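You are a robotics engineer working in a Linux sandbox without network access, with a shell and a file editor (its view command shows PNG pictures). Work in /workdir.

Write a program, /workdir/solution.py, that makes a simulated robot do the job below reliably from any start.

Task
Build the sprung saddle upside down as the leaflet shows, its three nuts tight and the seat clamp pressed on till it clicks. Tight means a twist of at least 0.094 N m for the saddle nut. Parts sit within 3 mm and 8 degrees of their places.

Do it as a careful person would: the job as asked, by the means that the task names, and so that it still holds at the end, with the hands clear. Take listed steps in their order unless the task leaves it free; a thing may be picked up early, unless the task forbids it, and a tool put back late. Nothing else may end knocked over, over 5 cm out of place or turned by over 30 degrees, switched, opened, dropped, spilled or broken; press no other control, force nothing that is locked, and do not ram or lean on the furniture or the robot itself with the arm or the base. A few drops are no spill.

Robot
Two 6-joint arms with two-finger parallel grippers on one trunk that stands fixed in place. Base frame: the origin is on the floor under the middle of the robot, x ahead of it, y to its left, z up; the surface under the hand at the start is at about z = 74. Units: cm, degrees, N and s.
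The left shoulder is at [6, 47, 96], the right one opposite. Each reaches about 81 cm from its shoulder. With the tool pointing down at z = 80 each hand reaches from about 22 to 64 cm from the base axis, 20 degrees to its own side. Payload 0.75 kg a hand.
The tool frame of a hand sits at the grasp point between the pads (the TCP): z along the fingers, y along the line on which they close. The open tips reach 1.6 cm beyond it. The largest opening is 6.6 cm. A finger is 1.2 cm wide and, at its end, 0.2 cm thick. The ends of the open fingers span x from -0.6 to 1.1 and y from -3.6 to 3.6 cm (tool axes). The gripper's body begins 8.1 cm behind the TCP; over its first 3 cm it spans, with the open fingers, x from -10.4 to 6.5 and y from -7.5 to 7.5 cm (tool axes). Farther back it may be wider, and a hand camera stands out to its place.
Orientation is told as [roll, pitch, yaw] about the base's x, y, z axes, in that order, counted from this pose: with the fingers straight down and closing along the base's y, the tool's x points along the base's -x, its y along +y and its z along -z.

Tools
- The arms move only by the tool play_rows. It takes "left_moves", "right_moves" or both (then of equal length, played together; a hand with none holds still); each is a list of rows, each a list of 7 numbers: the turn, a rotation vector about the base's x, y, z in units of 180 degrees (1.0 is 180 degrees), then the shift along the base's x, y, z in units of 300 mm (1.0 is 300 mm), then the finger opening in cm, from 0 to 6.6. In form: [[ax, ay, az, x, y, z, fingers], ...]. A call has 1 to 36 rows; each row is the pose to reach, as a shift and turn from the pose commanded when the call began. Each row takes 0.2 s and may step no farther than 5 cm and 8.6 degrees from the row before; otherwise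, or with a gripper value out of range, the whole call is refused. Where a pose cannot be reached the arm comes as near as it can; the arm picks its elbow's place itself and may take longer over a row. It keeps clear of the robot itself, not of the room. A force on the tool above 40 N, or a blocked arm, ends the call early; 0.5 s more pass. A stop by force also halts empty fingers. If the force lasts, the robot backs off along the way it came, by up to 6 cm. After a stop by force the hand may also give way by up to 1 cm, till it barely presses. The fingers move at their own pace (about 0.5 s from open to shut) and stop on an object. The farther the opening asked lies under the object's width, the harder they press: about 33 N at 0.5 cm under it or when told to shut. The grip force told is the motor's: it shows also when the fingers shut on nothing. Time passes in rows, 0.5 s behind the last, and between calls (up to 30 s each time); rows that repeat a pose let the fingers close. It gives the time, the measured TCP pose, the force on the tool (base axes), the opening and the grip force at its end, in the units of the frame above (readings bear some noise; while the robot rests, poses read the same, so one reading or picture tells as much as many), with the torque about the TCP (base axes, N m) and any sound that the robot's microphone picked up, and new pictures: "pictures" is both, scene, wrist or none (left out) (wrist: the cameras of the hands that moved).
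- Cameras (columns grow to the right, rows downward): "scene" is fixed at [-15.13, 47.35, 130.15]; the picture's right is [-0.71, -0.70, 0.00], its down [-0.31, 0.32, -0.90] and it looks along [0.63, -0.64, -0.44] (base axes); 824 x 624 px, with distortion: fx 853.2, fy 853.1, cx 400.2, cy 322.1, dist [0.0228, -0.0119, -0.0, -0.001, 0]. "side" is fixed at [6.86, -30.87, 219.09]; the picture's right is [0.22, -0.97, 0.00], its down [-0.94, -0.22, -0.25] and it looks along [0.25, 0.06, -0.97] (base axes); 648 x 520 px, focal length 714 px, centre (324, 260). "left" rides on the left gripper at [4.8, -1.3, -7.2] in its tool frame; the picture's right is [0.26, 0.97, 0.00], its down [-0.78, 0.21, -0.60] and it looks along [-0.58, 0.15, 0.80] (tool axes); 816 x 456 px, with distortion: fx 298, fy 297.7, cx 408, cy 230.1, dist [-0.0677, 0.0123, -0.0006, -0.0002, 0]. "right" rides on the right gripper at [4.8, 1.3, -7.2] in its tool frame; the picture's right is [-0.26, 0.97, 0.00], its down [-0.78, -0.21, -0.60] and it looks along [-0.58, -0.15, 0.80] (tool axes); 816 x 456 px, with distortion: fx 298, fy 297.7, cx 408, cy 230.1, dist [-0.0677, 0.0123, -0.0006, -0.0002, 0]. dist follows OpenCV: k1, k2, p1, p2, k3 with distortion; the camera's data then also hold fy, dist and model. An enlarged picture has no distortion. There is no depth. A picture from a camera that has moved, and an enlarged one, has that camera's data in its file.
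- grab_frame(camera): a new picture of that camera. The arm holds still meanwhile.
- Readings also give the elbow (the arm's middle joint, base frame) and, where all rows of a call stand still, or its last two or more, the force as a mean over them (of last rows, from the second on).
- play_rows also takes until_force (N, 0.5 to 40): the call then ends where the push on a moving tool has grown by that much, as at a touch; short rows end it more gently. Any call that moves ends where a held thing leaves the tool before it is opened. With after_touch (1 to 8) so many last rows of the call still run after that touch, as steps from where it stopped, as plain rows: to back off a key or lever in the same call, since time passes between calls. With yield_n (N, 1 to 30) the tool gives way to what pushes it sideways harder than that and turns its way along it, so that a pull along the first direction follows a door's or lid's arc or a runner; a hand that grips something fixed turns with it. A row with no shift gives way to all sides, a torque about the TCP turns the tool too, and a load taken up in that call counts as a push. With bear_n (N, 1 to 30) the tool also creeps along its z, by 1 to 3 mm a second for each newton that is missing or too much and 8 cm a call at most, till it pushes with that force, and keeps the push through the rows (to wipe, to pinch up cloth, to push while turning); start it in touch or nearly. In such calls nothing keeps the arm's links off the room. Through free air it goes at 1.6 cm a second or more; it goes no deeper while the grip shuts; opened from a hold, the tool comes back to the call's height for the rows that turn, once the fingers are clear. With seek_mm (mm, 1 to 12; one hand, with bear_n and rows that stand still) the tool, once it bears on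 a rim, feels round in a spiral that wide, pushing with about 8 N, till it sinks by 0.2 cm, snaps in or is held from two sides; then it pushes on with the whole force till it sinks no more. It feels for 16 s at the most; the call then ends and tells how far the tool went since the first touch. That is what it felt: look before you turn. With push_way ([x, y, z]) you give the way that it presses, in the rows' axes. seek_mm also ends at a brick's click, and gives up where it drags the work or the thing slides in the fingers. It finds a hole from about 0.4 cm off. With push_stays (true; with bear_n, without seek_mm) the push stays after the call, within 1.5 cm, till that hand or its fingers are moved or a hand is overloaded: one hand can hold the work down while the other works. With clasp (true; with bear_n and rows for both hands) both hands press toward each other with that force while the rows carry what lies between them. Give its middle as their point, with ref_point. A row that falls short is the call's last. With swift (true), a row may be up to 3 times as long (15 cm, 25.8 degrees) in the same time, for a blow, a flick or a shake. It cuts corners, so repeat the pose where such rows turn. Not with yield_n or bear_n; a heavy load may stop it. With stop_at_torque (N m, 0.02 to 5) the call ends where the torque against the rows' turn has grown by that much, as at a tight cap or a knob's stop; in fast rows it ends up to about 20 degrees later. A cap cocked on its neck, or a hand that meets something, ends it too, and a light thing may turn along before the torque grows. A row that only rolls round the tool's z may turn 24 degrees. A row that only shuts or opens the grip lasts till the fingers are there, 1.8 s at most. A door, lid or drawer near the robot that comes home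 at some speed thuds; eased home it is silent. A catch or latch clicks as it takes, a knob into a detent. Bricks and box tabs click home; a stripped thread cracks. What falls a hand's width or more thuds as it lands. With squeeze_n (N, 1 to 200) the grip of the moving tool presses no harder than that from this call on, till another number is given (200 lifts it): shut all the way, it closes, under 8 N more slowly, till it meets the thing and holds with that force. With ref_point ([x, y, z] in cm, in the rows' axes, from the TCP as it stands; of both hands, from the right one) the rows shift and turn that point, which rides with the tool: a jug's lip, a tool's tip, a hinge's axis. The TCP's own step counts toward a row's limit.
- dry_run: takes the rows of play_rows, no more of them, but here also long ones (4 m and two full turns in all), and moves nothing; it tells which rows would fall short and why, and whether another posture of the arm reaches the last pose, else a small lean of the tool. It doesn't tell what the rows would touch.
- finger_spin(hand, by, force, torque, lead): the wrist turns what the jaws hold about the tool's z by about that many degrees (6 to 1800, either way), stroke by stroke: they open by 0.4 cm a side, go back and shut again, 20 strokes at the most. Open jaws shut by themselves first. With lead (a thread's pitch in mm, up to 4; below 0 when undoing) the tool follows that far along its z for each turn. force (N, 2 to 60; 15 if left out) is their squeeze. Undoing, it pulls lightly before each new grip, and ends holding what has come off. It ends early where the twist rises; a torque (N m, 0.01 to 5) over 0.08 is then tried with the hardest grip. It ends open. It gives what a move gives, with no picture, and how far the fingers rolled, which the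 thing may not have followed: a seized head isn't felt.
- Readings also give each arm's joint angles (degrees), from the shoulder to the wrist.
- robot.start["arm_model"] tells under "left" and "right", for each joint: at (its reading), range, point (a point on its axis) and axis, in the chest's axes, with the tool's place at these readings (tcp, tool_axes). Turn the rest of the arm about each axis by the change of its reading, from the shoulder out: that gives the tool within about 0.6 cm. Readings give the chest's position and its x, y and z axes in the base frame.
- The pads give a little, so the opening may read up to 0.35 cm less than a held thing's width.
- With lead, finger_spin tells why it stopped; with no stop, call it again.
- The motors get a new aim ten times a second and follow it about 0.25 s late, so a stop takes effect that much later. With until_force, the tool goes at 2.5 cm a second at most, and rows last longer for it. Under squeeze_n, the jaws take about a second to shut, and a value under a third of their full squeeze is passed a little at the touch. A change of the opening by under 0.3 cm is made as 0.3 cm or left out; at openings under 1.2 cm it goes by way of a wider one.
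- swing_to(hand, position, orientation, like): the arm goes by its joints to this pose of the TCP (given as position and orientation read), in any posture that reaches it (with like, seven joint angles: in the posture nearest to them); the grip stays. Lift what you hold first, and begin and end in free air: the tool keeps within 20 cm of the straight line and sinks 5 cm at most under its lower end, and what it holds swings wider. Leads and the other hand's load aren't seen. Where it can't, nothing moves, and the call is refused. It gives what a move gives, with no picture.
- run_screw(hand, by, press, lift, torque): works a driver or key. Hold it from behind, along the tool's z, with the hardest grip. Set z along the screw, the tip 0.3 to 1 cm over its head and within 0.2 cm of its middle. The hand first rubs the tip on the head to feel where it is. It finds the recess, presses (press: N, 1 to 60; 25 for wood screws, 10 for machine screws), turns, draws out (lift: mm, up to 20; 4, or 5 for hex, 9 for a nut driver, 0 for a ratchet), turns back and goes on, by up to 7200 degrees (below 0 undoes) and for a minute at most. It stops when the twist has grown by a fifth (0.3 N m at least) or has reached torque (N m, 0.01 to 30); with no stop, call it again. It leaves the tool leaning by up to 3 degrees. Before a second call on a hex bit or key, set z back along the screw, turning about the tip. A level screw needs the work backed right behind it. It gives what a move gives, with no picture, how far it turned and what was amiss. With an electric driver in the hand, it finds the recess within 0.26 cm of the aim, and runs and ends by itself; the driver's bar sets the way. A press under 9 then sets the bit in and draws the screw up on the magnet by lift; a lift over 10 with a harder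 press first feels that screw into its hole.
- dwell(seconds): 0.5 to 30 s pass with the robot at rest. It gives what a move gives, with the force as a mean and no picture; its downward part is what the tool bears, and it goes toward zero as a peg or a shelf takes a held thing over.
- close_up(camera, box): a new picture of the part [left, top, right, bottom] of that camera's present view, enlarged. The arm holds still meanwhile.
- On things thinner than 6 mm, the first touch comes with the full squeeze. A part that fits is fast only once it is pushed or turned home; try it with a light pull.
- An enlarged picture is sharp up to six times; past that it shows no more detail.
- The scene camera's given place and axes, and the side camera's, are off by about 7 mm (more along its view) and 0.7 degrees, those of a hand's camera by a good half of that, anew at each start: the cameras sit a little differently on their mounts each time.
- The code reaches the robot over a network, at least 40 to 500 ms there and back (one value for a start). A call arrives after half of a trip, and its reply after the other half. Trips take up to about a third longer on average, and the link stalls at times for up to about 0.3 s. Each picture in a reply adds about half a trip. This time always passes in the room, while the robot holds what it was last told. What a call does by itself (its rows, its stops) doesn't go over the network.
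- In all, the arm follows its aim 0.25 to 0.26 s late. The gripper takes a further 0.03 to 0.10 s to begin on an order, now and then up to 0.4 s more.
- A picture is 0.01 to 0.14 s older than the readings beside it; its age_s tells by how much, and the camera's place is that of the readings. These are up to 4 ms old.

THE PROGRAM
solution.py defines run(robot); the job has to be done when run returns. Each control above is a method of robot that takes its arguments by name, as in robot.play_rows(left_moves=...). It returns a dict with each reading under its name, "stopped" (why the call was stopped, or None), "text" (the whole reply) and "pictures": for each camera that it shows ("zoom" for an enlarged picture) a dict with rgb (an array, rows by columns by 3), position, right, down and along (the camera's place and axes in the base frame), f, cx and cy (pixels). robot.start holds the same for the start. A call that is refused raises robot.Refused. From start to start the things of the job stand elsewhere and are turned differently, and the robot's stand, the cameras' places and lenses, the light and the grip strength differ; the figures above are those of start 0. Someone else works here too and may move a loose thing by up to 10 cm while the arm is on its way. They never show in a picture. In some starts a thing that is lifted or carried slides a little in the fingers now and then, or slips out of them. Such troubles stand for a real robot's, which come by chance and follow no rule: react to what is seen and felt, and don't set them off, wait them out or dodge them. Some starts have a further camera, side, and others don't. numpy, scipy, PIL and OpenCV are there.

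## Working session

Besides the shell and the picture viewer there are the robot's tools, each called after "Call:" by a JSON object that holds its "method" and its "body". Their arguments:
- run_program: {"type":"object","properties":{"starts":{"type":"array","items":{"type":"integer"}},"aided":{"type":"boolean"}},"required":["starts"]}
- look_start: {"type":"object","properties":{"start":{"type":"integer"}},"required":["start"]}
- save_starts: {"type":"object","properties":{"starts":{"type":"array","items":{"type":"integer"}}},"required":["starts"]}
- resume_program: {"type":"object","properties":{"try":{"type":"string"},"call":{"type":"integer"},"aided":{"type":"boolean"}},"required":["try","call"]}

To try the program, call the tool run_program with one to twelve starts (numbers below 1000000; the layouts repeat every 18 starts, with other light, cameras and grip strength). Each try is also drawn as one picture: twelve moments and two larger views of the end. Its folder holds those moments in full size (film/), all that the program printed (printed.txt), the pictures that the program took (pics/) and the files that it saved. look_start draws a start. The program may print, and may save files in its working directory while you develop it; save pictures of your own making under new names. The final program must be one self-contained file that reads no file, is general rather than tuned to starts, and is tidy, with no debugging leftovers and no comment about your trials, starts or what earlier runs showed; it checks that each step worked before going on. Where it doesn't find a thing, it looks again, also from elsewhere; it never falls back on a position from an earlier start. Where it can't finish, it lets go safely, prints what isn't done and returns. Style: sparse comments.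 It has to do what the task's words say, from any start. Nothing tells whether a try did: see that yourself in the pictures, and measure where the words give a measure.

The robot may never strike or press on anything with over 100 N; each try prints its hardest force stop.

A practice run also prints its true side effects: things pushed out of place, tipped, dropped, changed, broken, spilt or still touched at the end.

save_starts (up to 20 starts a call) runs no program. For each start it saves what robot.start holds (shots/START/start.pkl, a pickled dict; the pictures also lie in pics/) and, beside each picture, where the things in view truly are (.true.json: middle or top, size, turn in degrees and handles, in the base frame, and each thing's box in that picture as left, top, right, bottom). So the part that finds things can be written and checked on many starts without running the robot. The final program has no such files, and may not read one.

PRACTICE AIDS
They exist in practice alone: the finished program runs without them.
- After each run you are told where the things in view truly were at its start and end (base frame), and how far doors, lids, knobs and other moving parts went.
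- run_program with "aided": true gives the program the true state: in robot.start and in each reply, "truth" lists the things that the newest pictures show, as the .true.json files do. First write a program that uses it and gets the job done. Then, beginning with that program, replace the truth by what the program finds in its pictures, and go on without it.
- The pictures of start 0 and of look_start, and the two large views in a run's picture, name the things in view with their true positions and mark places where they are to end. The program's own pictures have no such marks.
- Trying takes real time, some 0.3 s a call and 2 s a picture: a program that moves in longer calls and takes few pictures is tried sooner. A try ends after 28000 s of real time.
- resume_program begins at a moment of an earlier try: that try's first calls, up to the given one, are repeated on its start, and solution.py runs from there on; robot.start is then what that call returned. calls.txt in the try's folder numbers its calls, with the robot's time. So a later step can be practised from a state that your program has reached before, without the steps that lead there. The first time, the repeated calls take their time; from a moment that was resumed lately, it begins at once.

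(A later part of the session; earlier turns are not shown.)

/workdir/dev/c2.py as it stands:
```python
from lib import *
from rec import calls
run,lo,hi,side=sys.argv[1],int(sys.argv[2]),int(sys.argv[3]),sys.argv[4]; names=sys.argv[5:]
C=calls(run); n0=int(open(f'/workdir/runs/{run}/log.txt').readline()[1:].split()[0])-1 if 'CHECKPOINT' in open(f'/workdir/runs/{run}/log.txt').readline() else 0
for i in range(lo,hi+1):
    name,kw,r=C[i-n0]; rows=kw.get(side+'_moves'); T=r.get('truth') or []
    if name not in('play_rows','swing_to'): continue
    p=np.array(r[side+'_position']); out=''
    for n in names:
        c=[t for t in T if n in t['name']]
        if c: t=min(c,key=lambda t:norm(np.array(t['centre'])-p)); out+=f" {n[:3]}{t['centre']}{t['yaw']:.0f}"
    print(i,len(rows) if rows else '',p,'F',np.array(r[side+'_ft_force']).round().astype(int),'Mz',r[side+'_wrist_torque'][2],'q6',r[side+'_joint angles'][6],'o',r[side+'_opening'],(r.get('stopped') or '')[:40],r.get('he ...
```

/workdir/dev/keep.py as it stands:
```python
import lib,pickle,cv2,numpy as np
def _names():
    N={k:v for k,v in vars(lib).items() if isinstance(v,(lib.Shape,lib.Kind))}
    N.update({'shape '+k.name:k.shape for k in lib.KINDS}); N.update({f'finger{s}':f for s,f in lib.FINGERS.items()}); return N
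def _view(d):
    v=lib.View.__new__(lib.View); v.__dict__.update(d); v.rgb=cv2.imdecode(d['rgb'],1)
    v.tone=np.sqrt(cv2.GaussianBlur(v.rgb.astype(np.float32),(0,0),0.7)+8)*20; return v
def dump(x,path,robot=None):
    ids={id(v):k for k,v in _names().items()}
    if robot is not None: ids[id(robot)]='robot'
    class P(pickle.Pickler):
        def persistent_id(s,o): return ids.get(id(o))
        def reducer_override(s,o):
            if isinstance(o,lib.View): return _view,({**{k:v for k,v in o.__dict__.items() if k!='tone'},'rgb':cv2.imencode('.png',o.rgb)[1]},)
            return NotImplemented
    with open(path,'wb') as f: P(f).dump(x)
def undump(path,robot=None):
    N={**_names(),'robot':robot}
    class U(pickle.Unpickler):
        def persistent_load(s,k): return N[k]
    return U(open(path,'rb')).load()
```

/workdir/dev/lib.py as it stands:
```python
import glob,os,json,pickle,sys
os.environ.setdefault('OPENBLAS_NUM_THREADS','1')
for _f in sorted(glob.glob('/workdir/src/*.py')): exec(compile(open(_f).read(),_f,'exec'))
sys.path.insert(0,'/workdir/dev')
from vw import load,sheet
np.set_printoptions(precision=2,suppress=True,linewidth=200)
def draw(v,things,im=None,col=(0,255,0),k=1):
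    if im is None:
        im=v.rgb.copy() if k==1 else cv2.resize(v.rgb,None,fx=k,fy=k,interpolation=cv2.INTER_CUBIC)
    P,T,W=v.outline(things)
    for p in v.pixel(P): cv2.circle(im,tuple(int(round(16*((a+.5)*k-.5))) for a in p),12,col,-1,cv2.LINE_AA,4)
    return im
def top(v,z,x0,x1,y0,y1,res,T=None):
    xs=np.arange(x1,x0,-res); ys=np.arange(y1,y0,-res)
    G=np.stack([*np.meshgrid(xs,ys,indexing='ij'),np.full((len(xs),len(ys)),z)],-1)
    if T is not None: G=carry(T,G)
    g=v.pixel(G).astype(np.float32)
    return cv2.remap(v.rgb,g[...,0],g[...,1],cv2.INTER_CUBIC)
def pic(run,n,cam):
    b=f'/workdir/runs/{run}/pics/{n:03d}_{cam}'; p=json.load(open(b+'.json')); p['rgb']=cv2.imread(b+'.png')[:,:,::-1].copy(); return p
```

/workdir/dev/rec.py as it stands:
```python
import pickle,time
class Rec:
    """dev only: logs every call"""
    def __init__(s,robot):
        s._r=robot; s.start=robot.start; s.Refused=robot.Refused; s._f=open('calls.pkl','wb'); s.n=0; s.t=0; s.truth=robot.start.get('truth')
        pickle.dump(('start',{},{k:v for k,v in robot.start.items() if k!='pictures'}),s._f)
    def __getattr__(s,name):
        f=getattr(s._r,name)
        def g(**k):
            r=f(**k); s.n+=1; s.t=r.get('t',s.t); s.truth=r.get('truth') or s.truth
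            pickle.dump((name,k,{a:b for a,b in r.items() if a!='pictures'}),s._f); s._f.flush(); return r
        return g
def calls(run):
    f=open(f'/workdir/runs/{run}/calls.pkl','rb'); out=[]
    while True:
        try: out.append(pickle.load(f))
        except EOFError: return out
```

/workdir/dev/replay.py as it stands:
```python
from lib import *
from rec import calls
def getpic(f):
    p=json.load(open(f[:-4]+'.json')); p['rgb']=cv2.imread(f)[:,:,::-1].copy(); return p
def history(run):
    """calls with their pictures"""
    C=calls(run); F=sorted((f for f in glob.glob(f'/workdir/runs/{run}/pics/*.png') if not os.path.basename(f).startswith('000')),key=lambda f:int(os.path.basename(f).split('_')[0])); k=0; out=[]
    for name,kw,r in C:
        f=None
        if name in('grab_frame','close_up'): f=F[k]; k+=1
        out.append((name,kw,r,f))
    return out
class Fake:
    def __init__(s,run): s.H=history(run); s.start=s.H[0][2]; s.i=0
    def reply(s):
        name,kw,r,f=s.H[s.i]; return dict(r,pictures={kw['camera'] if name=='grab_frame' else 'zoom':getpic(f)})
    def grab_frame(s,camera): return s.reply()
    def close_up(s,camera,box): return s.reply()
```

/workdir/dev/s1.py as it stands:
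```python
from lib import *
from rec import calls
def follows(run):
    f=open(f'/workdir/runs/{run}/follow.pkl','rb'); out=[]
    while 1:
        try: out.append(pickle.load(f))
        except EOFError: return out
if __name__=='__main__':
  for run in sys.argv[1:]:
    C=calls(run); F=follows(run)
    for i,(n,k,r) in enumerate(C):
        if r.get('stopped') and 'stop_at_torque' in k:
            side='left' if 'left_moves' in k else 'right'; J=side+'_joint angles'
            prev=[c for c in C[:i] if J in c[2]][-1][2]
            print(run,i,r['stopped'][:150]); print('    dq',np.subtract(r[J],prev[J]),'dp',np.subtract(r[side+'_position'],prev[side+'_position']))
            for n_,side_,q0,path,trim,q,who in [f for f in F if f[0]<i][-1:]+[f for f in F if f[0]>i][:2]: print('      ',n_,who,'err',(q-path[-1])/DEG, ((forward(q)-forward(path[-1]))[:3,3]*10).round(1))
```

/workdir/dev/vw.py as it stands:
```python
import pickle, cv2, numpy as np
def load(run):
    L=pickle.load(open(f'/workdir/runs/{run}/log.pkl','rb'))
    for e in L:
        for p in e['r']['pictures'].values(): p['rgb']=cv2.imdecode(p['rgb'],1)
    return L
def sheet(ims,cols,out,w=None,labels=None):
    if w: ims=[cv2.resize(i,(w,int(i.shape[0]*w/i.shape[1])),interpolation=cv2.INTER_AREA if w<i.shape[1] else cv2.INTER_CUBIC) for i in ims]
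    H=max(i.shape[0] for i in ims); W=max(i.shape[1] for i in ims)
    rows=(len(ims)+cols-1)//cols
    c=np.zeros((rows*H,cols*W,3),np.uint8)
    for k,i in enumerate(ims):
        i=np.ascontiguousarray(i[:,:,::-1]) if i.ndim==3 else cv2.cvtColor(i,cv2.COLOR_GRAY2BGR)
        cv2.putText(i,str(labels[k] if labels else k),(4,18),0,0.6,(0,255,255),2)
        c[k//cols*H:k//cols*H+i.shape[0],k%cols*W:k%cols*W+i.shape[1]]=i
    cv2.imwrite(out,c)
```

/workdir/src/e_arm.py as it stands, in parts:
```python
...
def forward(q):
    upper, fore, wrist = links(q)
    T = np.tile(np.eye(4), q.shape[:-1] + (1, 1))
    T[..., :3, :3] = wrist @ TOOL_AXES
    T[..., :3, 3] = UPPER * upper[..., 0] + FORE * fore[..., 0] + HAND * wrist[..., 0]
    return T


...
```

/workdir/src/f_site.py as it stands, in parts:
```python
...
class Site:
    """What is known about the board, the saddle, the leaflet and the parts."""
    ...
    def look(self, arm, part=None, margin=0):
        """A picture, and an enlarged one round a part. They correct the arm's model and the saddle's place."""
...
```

```bash
cd /workdir; python dev/c2.py 021_start5 856 896 right clamp; python - <<'E'
import sys; sys.path.insert(0,'dev')
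from lib import *
from rec import calls
C=calls('021_start5')
for i in (867,868,869,893,894): print(i,C[i][2]['text'][:700].replace('\n',' | '))
E
```

```text
857 6 [ 42.7  -35.93  79.54] F [-1  0 -1] Mz -0.02 q6 42.6 o 4.12    cla[42.5, -36.0, 76.6]-120
858 4 [ 42.85 -36.03  79.63] F [ 4  1 -1] Mz 0.01 q6 43.0 o 4.12    cla[42.5, -36.0, 76.6]-120
859 5 [ 42.71 -36.03  78.39] F [-1  0  0] Mz 0.02 q6 43.0 o 4.12    cla[42.5, -36.0, 76.6]-120
860 4 [ 42.92 -36.01  78.39] F [-1  0  0] Mz 0.0 q6 42.0 o 4.12    cla[42.5, -36.0, 76.6]-120
861 4 [ 42.86 -36.06  78.41] F [ 0  0 -1] Mz -0.01 q6 41.0 o 4.12    cla[42.5, -36.0, 76.6]-120
862 4 [ 42.81 -36.05  78.41] F [-1  0 -1] Mz 0.0 q6 40.1 o 4.12    cla[42.5, -36.0, 76.6]-120
863 4 [ 42.81 -35.99  78.45] F [1 1 1] Mz -0.01 q6 38.9 o 4.12    cla[42.5, -36.0, 76.6]-120
864 4 [ 42.75 -36.04  78.42] F [-2 -1  0] Mz -0.03 q6 38.2 o 4.12    cla[42.5, -36.0, 76.6]-120
865 4 [ 42.86 -36.03  78.44] F [ 0 -1  0] Mz 0.03 q6 37.2 o 4.12    cla[42.5, -36.0, 76.6]-120
866 4 [ 42.82 -36.04  78.44] F [1 1 0] Mz -0.06 q6 36.3 o 4.12    cla[42.5, -36.0, 76.6]-120
867 2 [ 42.87 -36.    78.44] F [2 2 0] Mz 0.01 q6 36.3 o 2.81    cla[42.5, -35.9, 76.7]-120
868 3 [ 42.87 -36.    78.44] F [2 1 2] Mz 0.02 q6 36.3 o 2.81    cla[42.6, -35.9, 76.7]-120
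869 7 [ 42.78 -35.88  81.29] F [ 0  0 -1] Mz 0.02 q6 35.5 o 0.0 stopped in row 7 (right hand): the held    cla[42.3, -35.9, 76.6]-121
870 2 [ 42.78 -35.87  81.29] F [1 1 0] Mz 0.02 q6 35.3 o 0.99    cla[42.3, -35.9, 76.6]-121
871 6 [ 42.55 -35.95  82.93] F [-2  0 -1] Mz 0.01 q6 35.5 o 0.99    cla[42.3, -35.9, 76.6]-121
872  [ 42.56 -35.94  82.94] F [ 1  0 -1] Mz -0.03 q6 35.5 o 0.99    cla[42.3, -35.9, 76.6]-121
873 9 [ 40.04 -32.15  90.48] F [1 0 0] Mz 0.01 q6 14.9 o 6.58    cla[42.3, -35.9, 76.6]-121
875 17 [ 41.37 -40.31  90.04] F [ 1  0 -1] Mz 0.05 q6 -52.0 o 6.58    cla[42.3, -35.9, 76.6]-121
877 6 [ 32.33 -40.02  89.94] F [1 1 0] Mz 0.03 q6 -43.6 o 6.58    cla[42.3, -35.9, 76.6]-121
879 9 [ 50.4  -40.54  89.97] F [-3 -1 -1] Mz 0.0 q6 -60.6 o 6.58    cla[42.3, -35.9, 76.6]-121
883 22 [ 42.72 -35.91  82.1 ] F [0 1 0] Mz -0.01 q6 47.3 o 4.06    cla[42.3, -35.9, 76.6]-121
886 7 [ 42.68 -35.96  79.62] F [ 2  0 -1] Mz 0.0 q6 45.4 o 4.06    cla[42.3, -35.9, 76.6]-121
887 5 [ 42.67 -36.06  78.42] F [ 3  1 -1] Mz 0.02 q6 45.7 o 4.06    cla[42.3, -35.9, 76.6]-121
888 2 [ 42.7  -36.08  78.42] F [ 2  0 -1] Mz -0.01 q6 45.9 o 2.84    cla[42.3, -35.9, 76.7]-121
889 3 [ 42.69 -36.08  78.43] F [1 1 0] Mz -0.02 q6 45.9 o 2.84    cla[42.3, -35.9, 76.7]-121
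890 7 [ 42.72 -36.07  81.37] F [ 2  0 -2] Mz 0.04 q6 46.2 o 2.84    cla[42.4, -36.0, 79.6]-121
894 11 [ 45.26 -32.54  89.02] F [-1  0  0] Mz 0.04 q6 43.4 o 0.0 stopped in row 5 (right hand): the held    cla[43.4, -35.7, 76.6]-122
895 2 [ 45.26 -32.54  89.02] F [-1  0  0] Mz 0.01 q6 43.3 o 0.99    cla[43.4, -35.7, 76.6]-122
896 4 [ 45.24 -32.56  89.17] F [3 2 1] Mz 0.02 q6 43.2 o 0.99    cla[43.4, -35.7, 76.6]-122
867 t: 1463.8 | left_position: [28.05, 48.02, 106.11] | left_orientation: [0.1, -0.2, 0.3] | left_ft_force: [0.5, 0.2, -0.4] | left_mean force: [0.01, -0.07, 0.2] | left_wrist_torque: [-0.03, 0.02, 0.0] | left_opening: 4.76 | left_finger_force: 0.1 | left_joint angles: [-2.5, -26.4, 0.0, 115.3, -0.1, 90.9, -2.3] | left_elbow: [-2.0, 46.59, 125.51] | right_position: [42.87, -36.0, 78.44] | right_orientation: [3.5, 0.3, -24.7] | right_ft_force: [2.1, 1.9, 0.4] | right_mean force: [-0.19, -0.07, 0.33] | right_wrist_torque: [-0.11, 0.18, 0.01] | right_opening: 2.81 | right_finger_force: 32.2 | right_joint angles: [15.1, 24.5, 0.0, 113.9, 4.6, 39.7, 36.3] | right_elbow: [23.2, -42.3, 120.8] | right joints allow a turn about the tool's z 
868 t: 1465.1 | left_position: [28.05, 48.02, 106.11] | left_orientation: [0.1, -0.2, 0.3] | left_ft_force: [0.4, -0.3, 0.1] | left_mean force: [-0.11, -0.04, -0.16] | left_wrist_torque: [0.01, -0.01, 0.01] | left_opening: 4.76 | left_finger_force: 0.0 | left_joint angles: [-2.5, -26.4, 0.0, 115.3, -0.1, 90.9, -2.3] | left_elbow: [-2.0, 46.59, 125.51] | right_position: [42.87, -36.0, 78.44] | right_orientation: [3.5, 0.3, -24.7] | right_ft_force: [1.8, 1.3, 1.8] | right_mean force: [1.91, 0.8, 0.99] | right_wrist_torque: [-0.09, 0.18, 0.02] | right_opening: 2.81 | right_finger_force: 32.2 | right_joint angles: [15.1, 24.5, 0.0, 113.9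, 4.6, 39.6, 36.3] | right_elbow: [23.2, -42.41, 120.8] | right joints allow a turn about the tool's 
869 t: 1467.1 | left_position: [28.05, 48.02, 106.11] | left_orientation: [0.1, -0.2, 0.3] | left_ft_force: [0.3, -0.4, -0.7] | left_wrist_torque: [0.01, -0.01, 0.0] | left_opening: 4.76 | left_finger_force: 0.0 | left_joint angles: [-2.5, -26.4, 0.0, 115.3, -0.1, 90.9, -2.3] | left_elbow: [-2.0, 46.59, 125.51] | right_position: [42.78, -35.88, 81.29] | right_orientation: [4.1, 0.6, -24.3] | right_ft_force: [-0.1, 0.2, -1.2] | right_wrist_torque: [-0.03, -0.02, 0.02] | right_opening: 0.0 | right_finger_force: 17.2 | right_joint angles: [14.9, 20.5, 0.0, 113.5, 5.2, 44.0, 35.5] | right_elbow: [21.49, -42.91, 121.99] | right joints allow a turn about the tool's z of: [140.0, -210.0] | chest position: [-0.01, 0.01, 95.99] | chest axes:
893 every row is in reach
894 t: 1503.2 | left_position: [28.05, 48.02, 106.11] | left_orientation: [0.1, -0.2, 0.3] | left_ft_force: [0.3, 0.4, -0.5] | left_wrist_torque: [0.01, -0.02, 0.0] | left_opening: 4.76 | left_finger_force: 0.0 | left_joint angles: [-2.5, -26.4, 0.0, 115.3, -0.1, 90.9, -2.3] | left_elbow: [-2.0, 46.59, 125.51] | right_position: [45.26, -32.54, 89.02] | right_orientation: [8.5, -5.4, -26.3] | right_ft_force: [-0.8, -0.3, 0.2] | right_wrist_torque: [-0.03, -0.06, 0.04] | right_opening: 0.0 | right_finger_force: 21.0 | right_joint angles: [19.2, 13.0, 0.0, 107.4, 2.8, 49.8, 43.4] | right_elbow: [17.92, -42.9, 123.9] | right joints allow a turn about the tool's z of: [130.0, -210.0] | chest position: [-0.01, 0.01, 95.99] | chest axes: [
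```

```bash
cd /workdir/dev; cat > s2.py <<'E'
from s1 import *
run,lo,hi=sys.argv[1],int(sys.argv[2]),int(sys.argv[3])
C=calls(run)
for n,side,q0,path,trim,q,who in follows(run):
    if lo<=n<=hi: print(n,who[:5],'goal',(path[-1]/DEG).round(1),'step',(path[-1]-q0)/DEG,'err',(q-path[-1])/DEG,((forward(q)-forward(path[-1]))[:3,3]*10).round(1),'F',np.round(C[n][2][side+'_ft_force']) if n<len(C) and side+'_ft_force' in C[n][2] else '', 'tr',(trim[:,1:3]/DEG).round(2).tolist())
E
python s2.py 021_start7 609 672 | sed -E 's/ +/ /g'; python s2.py 021_start7 714 717 | sed -E 's/ +/ /g'; python c2.py 021_start7 636 648 right nut top
```

```text
609 glide goal [ 42.6 53.1 41.4 0.1 74.4 -61.6] step [-0.12 0.17 2.17 2.11 -2.06 -0.72] err [-0.03 0.45 -0.53 0.08 0.31 -0.23] [ 0.3 0.1 -1.9] F [-5. -4. -2.] tr [[-0.01, 0.0], [-0.12, 0.16]]
610 glide goal [ 42.6 53.1 41.4 0.1 74.4 -61.6] step [ 0.03 -0.45 0.53 -0.08 -0.31 0.23] err [-0.05 0.31 0.25 -0.02 -0.29 -0.23] [ 0.1 -0.7 -4.5] F [8. 9. 1.] tr [[-0.01, 0.0], [-0.25, 0.31]]
611 glide goal [ 42.6 53.1 41.4 0.1 74.4 -61.6] step [ 0.05 -0.31 -0.25 0.02 0.29 0.23] err [ 0.04 -0.43 0.27 0.08 -0.41 -0.11] [0.3 1.2 3.3] F [7. 6. 2.] tr [[-0.1, 0.0], [-0.25, 0.23]]
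612 glide goal [ 42.6 53.1 41.4 0.1 74.4 -61.6] step [-0.04 0.43 -0.27 -0.08 0.41 0.11] err [-0. 0.1 -0.26 -0.12 0.14 0.06] [ 0.6 -0. 0.4] F [7. 6. 0.] tr [[0.03, -0.08], [-0.25, 0.23]]
616 glide goal [42.8 52.8 40. -1.8 76.1 59.5] step [-0.01 -0.22 -1.29 0.01 1.52 -0.05] err [-0.02 0.21 -0.33 0.05 0.05 0. ] [ 0.6 0.5 -0.4] F [5. 5. 1.] tr [[0.01, 0.0], [-0.14, 0.12]]
620 glide goal [ 42.7 53.2 41.3 0.1 74.4 -61.8] step [-0.13 0.5 0.98 1.96 -1.46 -1.38] err [ 0.01 0.42 -0.23 -0.02 0.18 -0.01] [-0.3 -0.2 -3.3] F [ 8. 8. -0.] tr [[0.01, 0.0], [-0.14, 0.12]]
621 glide goal [ 42.7 53.2 41.3 0.1 74.3 -61.8] step [-0.01 -0.42 0.23 0.02 -0.18 0.01] err [-0.01 -0.33 0.3 0.08 -0.15 -0.05] [-0.2 0. 1.8] F [-6. -6. -2.] tr [[0.01, 0.0], [-0.27, 0.19]]
622 glide goal [ 42.7 53.2 41.3 0.1 74.3 -61.8] step [ 0.01 0.33 -0.3 -0.08 0.15 0.05] err [ 0.02 -0.12 -0.16 -0.13 0.1 -0.03] [0.5 0.1 2.1] F [7. 6. 2.] tr [[0.11, 0.0], [-0.27, 0.1]]
623 glide goal [ 42.7 53.2 41.3 0.1 74.3 -61.8] step [-0.02 0.12 0.16 0.13 -0.1 0.03] err [-0.02 -0.03 0.01 -0.13 -0. -0.05] [ 0.5 -0.5 0.2] F [ 2. -1. -1.] tr [[0.11, 0.05], [-0.23, 0.1]]
627 glide goal [42.7 52.8 40. -1.7 75.7 59.4] step [-0.01 -0.23 -1.28 0.01 1.51 -0.05] err [-0.02 -0.16 0.3 0.04 -0.58 0.05] [0.9 0.7 0.3] F [7. 6. 2.] tr [[0.06, 0.02], [-0.11, 0.05]]
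631 glide goal [ 42.6 53.3 41.3 0. 74.3 -61.1] step [-0.06 0.91 0.38 1.96 -0.99 -0.62] err [-0.03 -0.03 0.31 0.09 -0.26 -0.16] [-0.2 -0.2 -1.3] F [-6. -5. -2.] tr [[0.06, 0.02], [-0.11, 0.05]]
632 glide goal [ 42.6 53.3 41.3 0.1 74.3 -61.1] step [ 0.03 0.03 -0.31 -0.09 0.25 0.16] err [-0.03 -0.04 -0.01 0.08 0. 0.14] [ 0.1 -0. 0.5] F [1. 0. 0.] tr [[0.06, 0.02], [-0.1, -0.05]]
636 glide goal [42.7 52.9 39.9 -1.9 76. 59.7] step [-0.01 -0.23 -1.29 0.01 1.51 -0.05] err [-0.01 0.17 -0.34 0.11 -0.08 0.05] [0.8 1. 0.2] F [4. 3. 0.] tr [[0.06, 0.03], [-0.1, -0.05]]
640 glide goal [ 42.7 53.2 41.5 0.1 74.2 -60.2] step [-0.07 0.58 0.73 1.95 -1.14 0.32] err [-0.12 0.63 -0.37 -0.05 0.1 -0.09] [ 1. -1. -4.6] F [6. 5. 1.] tr [[0.06, 0.03], [-0.1, -0.05]]
641 glide goal [ 42.7 53.2 41.5 0.1 74.2 -60.2] step [ 0.12 -0.63 0.37 0.05 -0.1 0.08] err [-0.07 0.29 -0.27 0.04 0.06 -0.11] [ 0.7 -0.2 -1.5] F [5. 5. 1.] tr [[0.06, 0.03], [-0.25, 0.06]]
642 glide goal [ 42.7 53.2 41.5 0.1 74.2 -60.2] step [ 0.07 -0.29 0.27 -0.04 -0.06 0.11] err [ 0.07 0.08 0.16 -0.07 -0.2 0.02] [-0.4 0.3 -1.6] F [ 1. 0. -0.] tr [[-0.03, 0.03], [-0.25, 0.15]]
643 glide goal [ 42.7 53.2 41.5 0.1 74.2 -60.2] step [-0.07 -0.08 -0.16 0.07 0.2 -0.02] err [ 0. -0.22 -0.13 0.13 -0.02 -0.06] [0.4 0.9 3.1] F [6. 6. 2.] tr [[-0.05, 0.03], [-0.25, 0.1]]
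647 glide goal [ 42.8 52.6 39.7 0.1 75.9 -58.4] step [-0.01 -0.19 -1.35 -0. 1.54 0. ] err [ 0.01 -0.16 0.73 -0.06 -0.37 -0.41] [-0.8 -0.9 -2.4] F [7. 5. 1.] tr [[0.01, 0.03], [-0.13, 0.05]]
652 glide goal [42.7 52.3 39.2 0.4 77. 1.6] step [-0. -0.14 -1.34 -0. 1.48 0.01] err [ 0.01 0.11 0.91 0.46 -0.74 -0.46] [-1.7 0.6 -6. ] F [8. 8. 1.] tr [[0.0, 0.0], [0.0, 0.0]]
654 trave goal [ 42.7 56.3 31.5 0.1 83.1 -57.8] step [ -0.05 3.86 -8.67 -0.78 6.91 -58.92] err [-0.08 0.25 -0.45 -0.05 0.44 -0.03] [ 0.4 -1. -0.4] F [4. 3. 0.] tr [[0.0, 0.0], [0.0, 0.0]]
657 glide goal [ 42.4 58.1 31.7 0.1 81. -59.3] step [-0.16 2.08 -0.28 0.13 -1.96 -1.52] err [-0.01 -0.03 -1.12 -0.03 0.91 0.21] [0.6 0.3 6.3] F [-8. -8. -3.] tr [[0.0, 0.0], [0.0, 0.0]]
658 glide goal [ 42.4 58.1 31.6 0.1 81. -59.3] step [ 0.01 0.03 1.12 0.03 -0.91 -0.21] err [ 0.01 -0.07 -0.72 0.08 0.43 -0.28] [0.6 1. 4.8] F [ 1. 1. -0.] tr [[0.0, 0.15], [0.01, 0.0]]
659 glide goal [ 42.4 58.1 31.6 0.1 81. -59.3] step [-0.01 0.07 0.72 -0.08 -0.43 0.28] err [-0.02 0.25 0.24 -0.08 -0.13 0.08] [-0.3 -0.8 -4. ] F [8. 7. 1.] tr [[0.0, 0.15], [0.01, 0.15]]
660 glide goal [ 42.4 58.1 31.6 0.1 81. -59.3] step [ 0.02 -0.25 -0.24 0.08 0.13 -0.08] err [-0.01 -0.38 1.05 0.07 -0.7 -0.25] [-0.6 -0.3 -1.6] F [8. 8. 1.] tr [[0.0, 0.15], [-0.07, 0.08]]
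664 glide goal [42.4 57.7 30.8 -1.5 82.7 58.9] step [-0.01 0.04 -1.79 0.01 1.75 -0.05] err [-0.02 0.06 -0.62 -0.02 0.22 0.04] [1.1 0.6 2.8] F [-4. -4. -1.] tr [[0.06, 0.0], [-0.03, 0.04]]
668 glide goal [ 42.4 56.7 34.5 0.1 79.6 -61.7] step [-0.06 -0.37 3.01 1.6 -2.57 -0.93] err [-0.09 -0.21 0.45 -0.04 -0.43 0.02] [ 0.9 -0.7 -0.1] F [8. 7. 2.] tr [[0.06, 0.0], [-0.03, 0.04]]
669 trim_ goal [ 42.3 56.5 34.9 0.3 79.3 -61.7] step [0. 0. 0. 0.31 0.06 0. ] err [ 0.01 0.05 -0.63 -0.02 0.55 0.04] [0.2 0.2 2.8] F [-4. -3. -1.] tr [[0.12, 0.0], [-0.03, -0.09]]
670 glide goal [ 42.4 56.7 34.5 0.1 79.6 -61.7] step [ 0.08 0.16 0.19 -0.25 -0.19 -0.06] err [-0.05 0.3 -0.19 0.1 0.18 -0.14] [-0.2 -0.4 -2.2] F [ 3. 3. -1.] tr [[0.12, 0.0], [-0.03, -0.09]]
671 glide goal [ 42.4 56.7 34.5 0.1 79.6 -61.7] step [ 0.05 -0.3 0.19 -0.1 -0.18 0.14] err [ 0.07 0.11 -0.69 -0.13 0.19 -0. ] [1. 1.3 2.7] F [-8. -6. -2.] tr [[0.12, 0.0], [-0.12, -0.04]]
714 glide goal [ 42.7 56.4 35.3 -0. 79. -60.6] step [-0.03 1. 0.45 1.77 -1.06 -0.9 ] err [ 0.05 -0.3 0.45 0.13 -0.28 -0.19] [-0.8 0.6 0.8] F [-6. -6. -2.] tr [[0.13, 0.0], [-0.1, 0.09]]
715 trim_ goal [ 42.7 56.1 35.8 -0.2 78.7 -60.8] step [ 0. 0. 0. -0.27 -0.03 -0. ] err [-0. -0.01 -0.05 0.07 0.07 0.01] [-0.2 0.1 0.4] F [-5. -4. -2.] tr [[0.13, 0.0], [-0.01, -0.04]]
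716 glide goal [ 42.7 56.4 35.3 -0. 79. -60.6] step [-0.05 0.32 -0.4 0.07 0.25 0.19] err [ 0.06 -0.01 -0.31 0.05 0.04 0.12] [0.2 1.3 1.9] F [5. 5. 0.] tr [[0.13, 0.0], [-0.01, -0.04]]
717 glide goal [ 42.7 56.4 35.3 -0. 79. -60.6] step [-0.06 0.01 0.31 -0.05 -0.04 -0.12] err [-0.02 0.04 -1.19 0.06 0.85 -0.02] [0.9 0.8 6. ] F [-8. -8. -2.] tr [[0.13, 0.09], [-0.01, -0.04]]
636 5 [51.58 -5.69 88.29] F [4 3 0] Mz 0.0 q6 59.7 o 2.29    nut[51.4, -5.3, 85.7]13 top[43.8, -11.1, 80.5]-90
637 6 [51.55 -5.78 88.13] F [-2 -2 -2] Mz -0.02 q6 -60.2 o 2.29    nut[51.4, -5.3, 85.7]13 top[43.8, -11.1, 80.5]-90
640 5 [51.21 -5.48 86.68] F [6 5 1] Mz 0.02 q6 -60.3 o 2.29    nut[51.4, -5.3, 85.7]13 top[43.8, -11.1, 80.5]-90
641 4 [51.18 -5.4  86.99] F [5 5 1] Mz 0.02 q6 -60.3 o 2.29    nut[51.4, -5.3, 85.7]13 top[43.8, -11.1, 80.5]-90
642 4 [51.07 -5.35 86.98] F [1 0 0] Mz 0.0 q6 -60.2 o 2.29    nut[51.4, -5.3, 85.7]13 top[43.8, -11.1, 80.5]-90
643 4 [51.14 -5.29 87.45] F [6 6 2] Mz -0.03 q6 -60.3 o 2.29    nut[51.4, -5.3, 85.7]13 top[43.8, -11.1, 80.5]-90
644 2 [51.14 -5.31 87.6 ] F [-10  -7   2] Mz 0.02 q6 -60.4 o 1.22    nut[51.4, -5.3, 85.7]12 top[43.8, -11.1, 80.5]-90
645 16 [51.11 -5.17 87.8 ] F [-3 -1  0] Mz 0.0 q6 -58.0 o 0.0 stopped in row 1 (right hand): the held    nut[51.9, -5.2, 85.7]12 top[44.2, -10.9, 80.5]-91
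646 2 [51.12 -5.18 87.84] F [-3 -2  0] Mz -0.02 q6 -58.4 o 2.29    nut[51.9, -5.2, 85.7]11 top[44.2, -10.9, 80.5]-91
647 5 [51.04 -5.27 88.5 ] F [7 5 1] Mz 0.01 q6 -58.8 o 2.29    nut[51.9, -5.2, 85.7]11 top[44.2, -10.9, 80.5]-91
648 3 [51.02 -5.24 88.42] F [6 7 1] Mz 0.02 q6 1.3 o 2.29    nut[51.9, -5.2, 85.7]11 top[44.2, -10.9, 80.5]-91
```

```bash
cd /workdir; python - <<'E'
import sys,glob,cv2; sys.path.insert(0,'dev')
from vw import sheet
F=[glob.glob(f'runs/021_start{s}/dbg/{n:04d}_*')[0] for s,n in [(5,387),(5,700),(5,704),(5,717),(7,137),(7,186),(7,226),(3,96),(3,114)]]
sheet([cv2.imread(f)[:,:,::-1].copy() for f in F],3,'/tmp/a.png',w=533,labels=[f[9:] for f in F])
E
cat dev/v3.py dev/v4.py; cd dev; python v3.py -v 021_start4 021_start7 2>&1 | cut -c1-200 | head -70
```

```text
from aid import *
from keep import *
import time
verbose='-v' in sys.argv
for run in [a for a in sys.argv[1:] if a[0]!='-']:
    views,low,high,site=undump(sorted(glob.glob(f'/workdir/runs/{run}/views_*.pkl'),key=lambda f:int(f.split('_')[-1][:-4]))[0])
    site.mistaken=[]; t=time.process_time(); site.find_parts(views,low,high); t=time.process_time()-t
    P=true_parts(int(run.split('start')[1]))[0]; out=[]
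    for k in KINDS:
        true=[carry(Ts[0],k.middle) for kk,Ts in P if kk is k]
        S=[(s,p) for s,p in site.scored if p.kind is k]
        good=[max([s for s,p in S if norm(p.place-c)<.45],default=0) for c in true]
        bad=max([(s,p) for s,p in S if all(norm(p.place-c)>=.45 for c in true)],default=(0,None),key=lambda e:e[0])
        ok=sum(any(norm(p.place-c)<.45 for p in site.parts if p.kind is k) for c in true)==k.count
        out.append(f"{k.name[:3]}{'' if ok else '!!'} {min(good,default=0):.2f}/{bad[0]:.2f}"+(f'@{bad[1].place.round().astype(int)}' if bad[0]>.36 and verbose else ''))
    print(run,f'{t:.0f}s',' '.join(out),flush=True)
from aid import *
from keep import *
import cProfile,pstats
run,kind=sys.argv[1],globals()[sys.argv[2]]
views,low,high,site=undump(sorted(glob.glob(f'/workdir/runs/{run}/views_*.pkl'))[0]); site.mistaken=[]
for v in views: v.screens=v.fingers+[(LEAFLET,site.leaflet)]+site.nest[1:]
ch=Chart(views,site.nest,low,high,False); L=ch.likely(kind); rel=site.relief()
true=[Ts for k,Ts in true_parts(int(run.split('start')[1]))[0] if k is kind]
print(len(L))
for Ts in true[:1]:
    c=carry(Ts[0],kind.middle); print(c,[(i,p.place-c,round(yaw_of(p.T)),round(angle(p.T[:3,2],Z)),rel.admits(p)) for i,p in enumerate(L) if norm(p.place-c)<1.2][:4])
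    near=ch.views_of(c); ims=[]
    for T in Ts[1:2]:
        p=Part(kind,T); site.refit(p,near,8,.5,(8,6,4)); print(yaw_of(T),site.refit(p,near,5,.2,(4,3)),p.place-c,angle(p.T[:3,2],Z))
        for v in near:
            x,y=v.pixel(c).astype(int); im=draw(v,[p.thing],k=4); ims.append(cv2.getRectSubPix(im,(380,300),(4.*x,4.*y)))
sheet(ims,4,'/tmp/a.png')
if len(sys.argv)>3:
    cProfile.run('site.find_parts(views,low,high)','/tmp/prof'); pstats.Stats('/tmp/prof').sort_stats('cumtime').print_stats(16)
021_start4 17s rai 0.69/0.23 cus 0.79/0.39@[12 21 75] spr 0.80/0.41@[-17  25  76] spa 0.76/0.37@[ -9 -18  76] was 1.00/0.53@[  9 -27  75] nut 0.71/0.36 sea!! 0.58/0.58@[14  1 76]
/workdir/src/f_site.py:278: RuntimeWarning: Mean of empty slice.
  scored.append((score + 0.3 * chart.busy[chart.under(part)].mean() - doubt, part))
numpy/_core/_methods.py:144: RuntimeWarning: invalid value encountered in scalar divide
  ret = ret.dtype.type(ret / rcount)
021_start7 10s rai 0.70/0.00 cus!! 0.00/0.40@[-2 35 75] spr 0.67/0.29 spa 0.85/0.45@[-4 23 77] was 0.92/0.36@[-11  24  76] nut 0.57/0.35 sea 0.60/0.26
```

View /tmp/a.png

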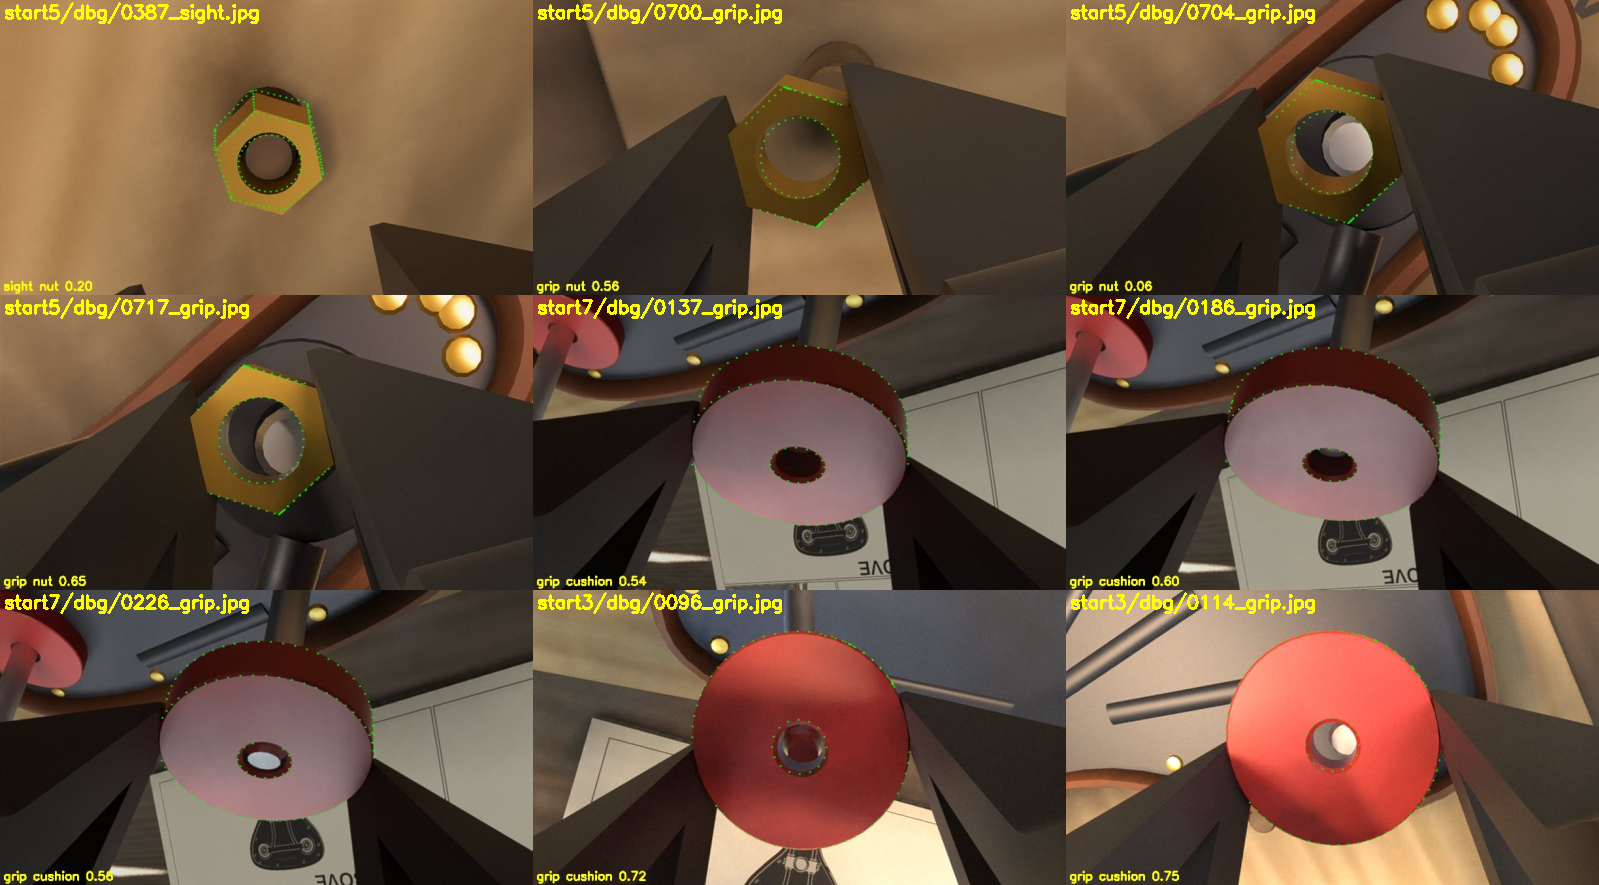

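```bash
cd /workdir/dev; rm -rf /tmp/src_v3; cp -r ../src /tmp/src_v3; cat > cases.py <<'E'
# hooks that store every close look as a test case
import lib,os,sys
from keep import dump
def install(folder,now):
    os.makedirs(folder,exist_ok=True); look=lib.Site.look
    def g(s,arm,part=None,margin=0):
        views=look(s,arm,part,margin); f=sys._getframe(1)
        if part:
            n,truth=now(); reply=arm.reply; arm.reply=None
            dump((views,arm,s,part,truth),f'{folder}/{n:04d}_{f.f_code.co_name}.pkl',arm.robot); arm.reply=reply
        return views
    lib.Site.look=g
E
cat > mk.py <<'E'
from replay import *
import lib,cases
run=sys.argv[1]
class Play(Fake):
    class Refused(Exception): pass
    truth=None
    def __getattr__(s,name):
        def g(**k):
            s.i+=1; n,kw,r,f=s.H[s.i]
            if n=='dwell': s.i+=1; n,kw,r,f=s.H[s.i]
            assert n==name,(s.i,n,name); s.truth=r.get('truth') or s.truth
            return s.reply() if f else r
        return g
    def grab_frame(s,**k): return s.__getattr__('grab_frame')(**k)
    def close_up(s,**k): return s.__getattr__('close_up')(**k)
R=Play(run); cases.install(f'/workdir/data/{run}',lambda:(R.i,R.truth))
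lib.print=lambda *a:None
try: lib.run(R)
except Exception as e: print(run,'ended',R.i,len(R.H),repr(e))
print(run,R.i,len(R.H))
E
(for s in 0 1 3; do python mk.py 021_start$s; done) & (for s in 4 5 7; do python mk.py 021_start$s; done); wait; du -sh ../data/*
```

```text
021_start0 517 518
021_start4 844 845
021_start1 242 243
021_start5 942 943
021_start3 448 449
021_start7 798 799
72M	../data/021_start0
29M	../data/021_start1
66M	../data/021_start3
96M	../data/021_start4
110M	../data/021_start5
96M	../data/021_start7/workdir/src/f_site.py:278: RuntimeWarning: Mean of empty slice.
  scored.append((score + 0.3 * chart.busy[chart.under(part)].mean() - doubt, part))
numpy/_core/_methods.py:144: RuntimeWarning: invalid value encountered in scalar divide
  ret = ret.dtype.type(ret / rcount)
```

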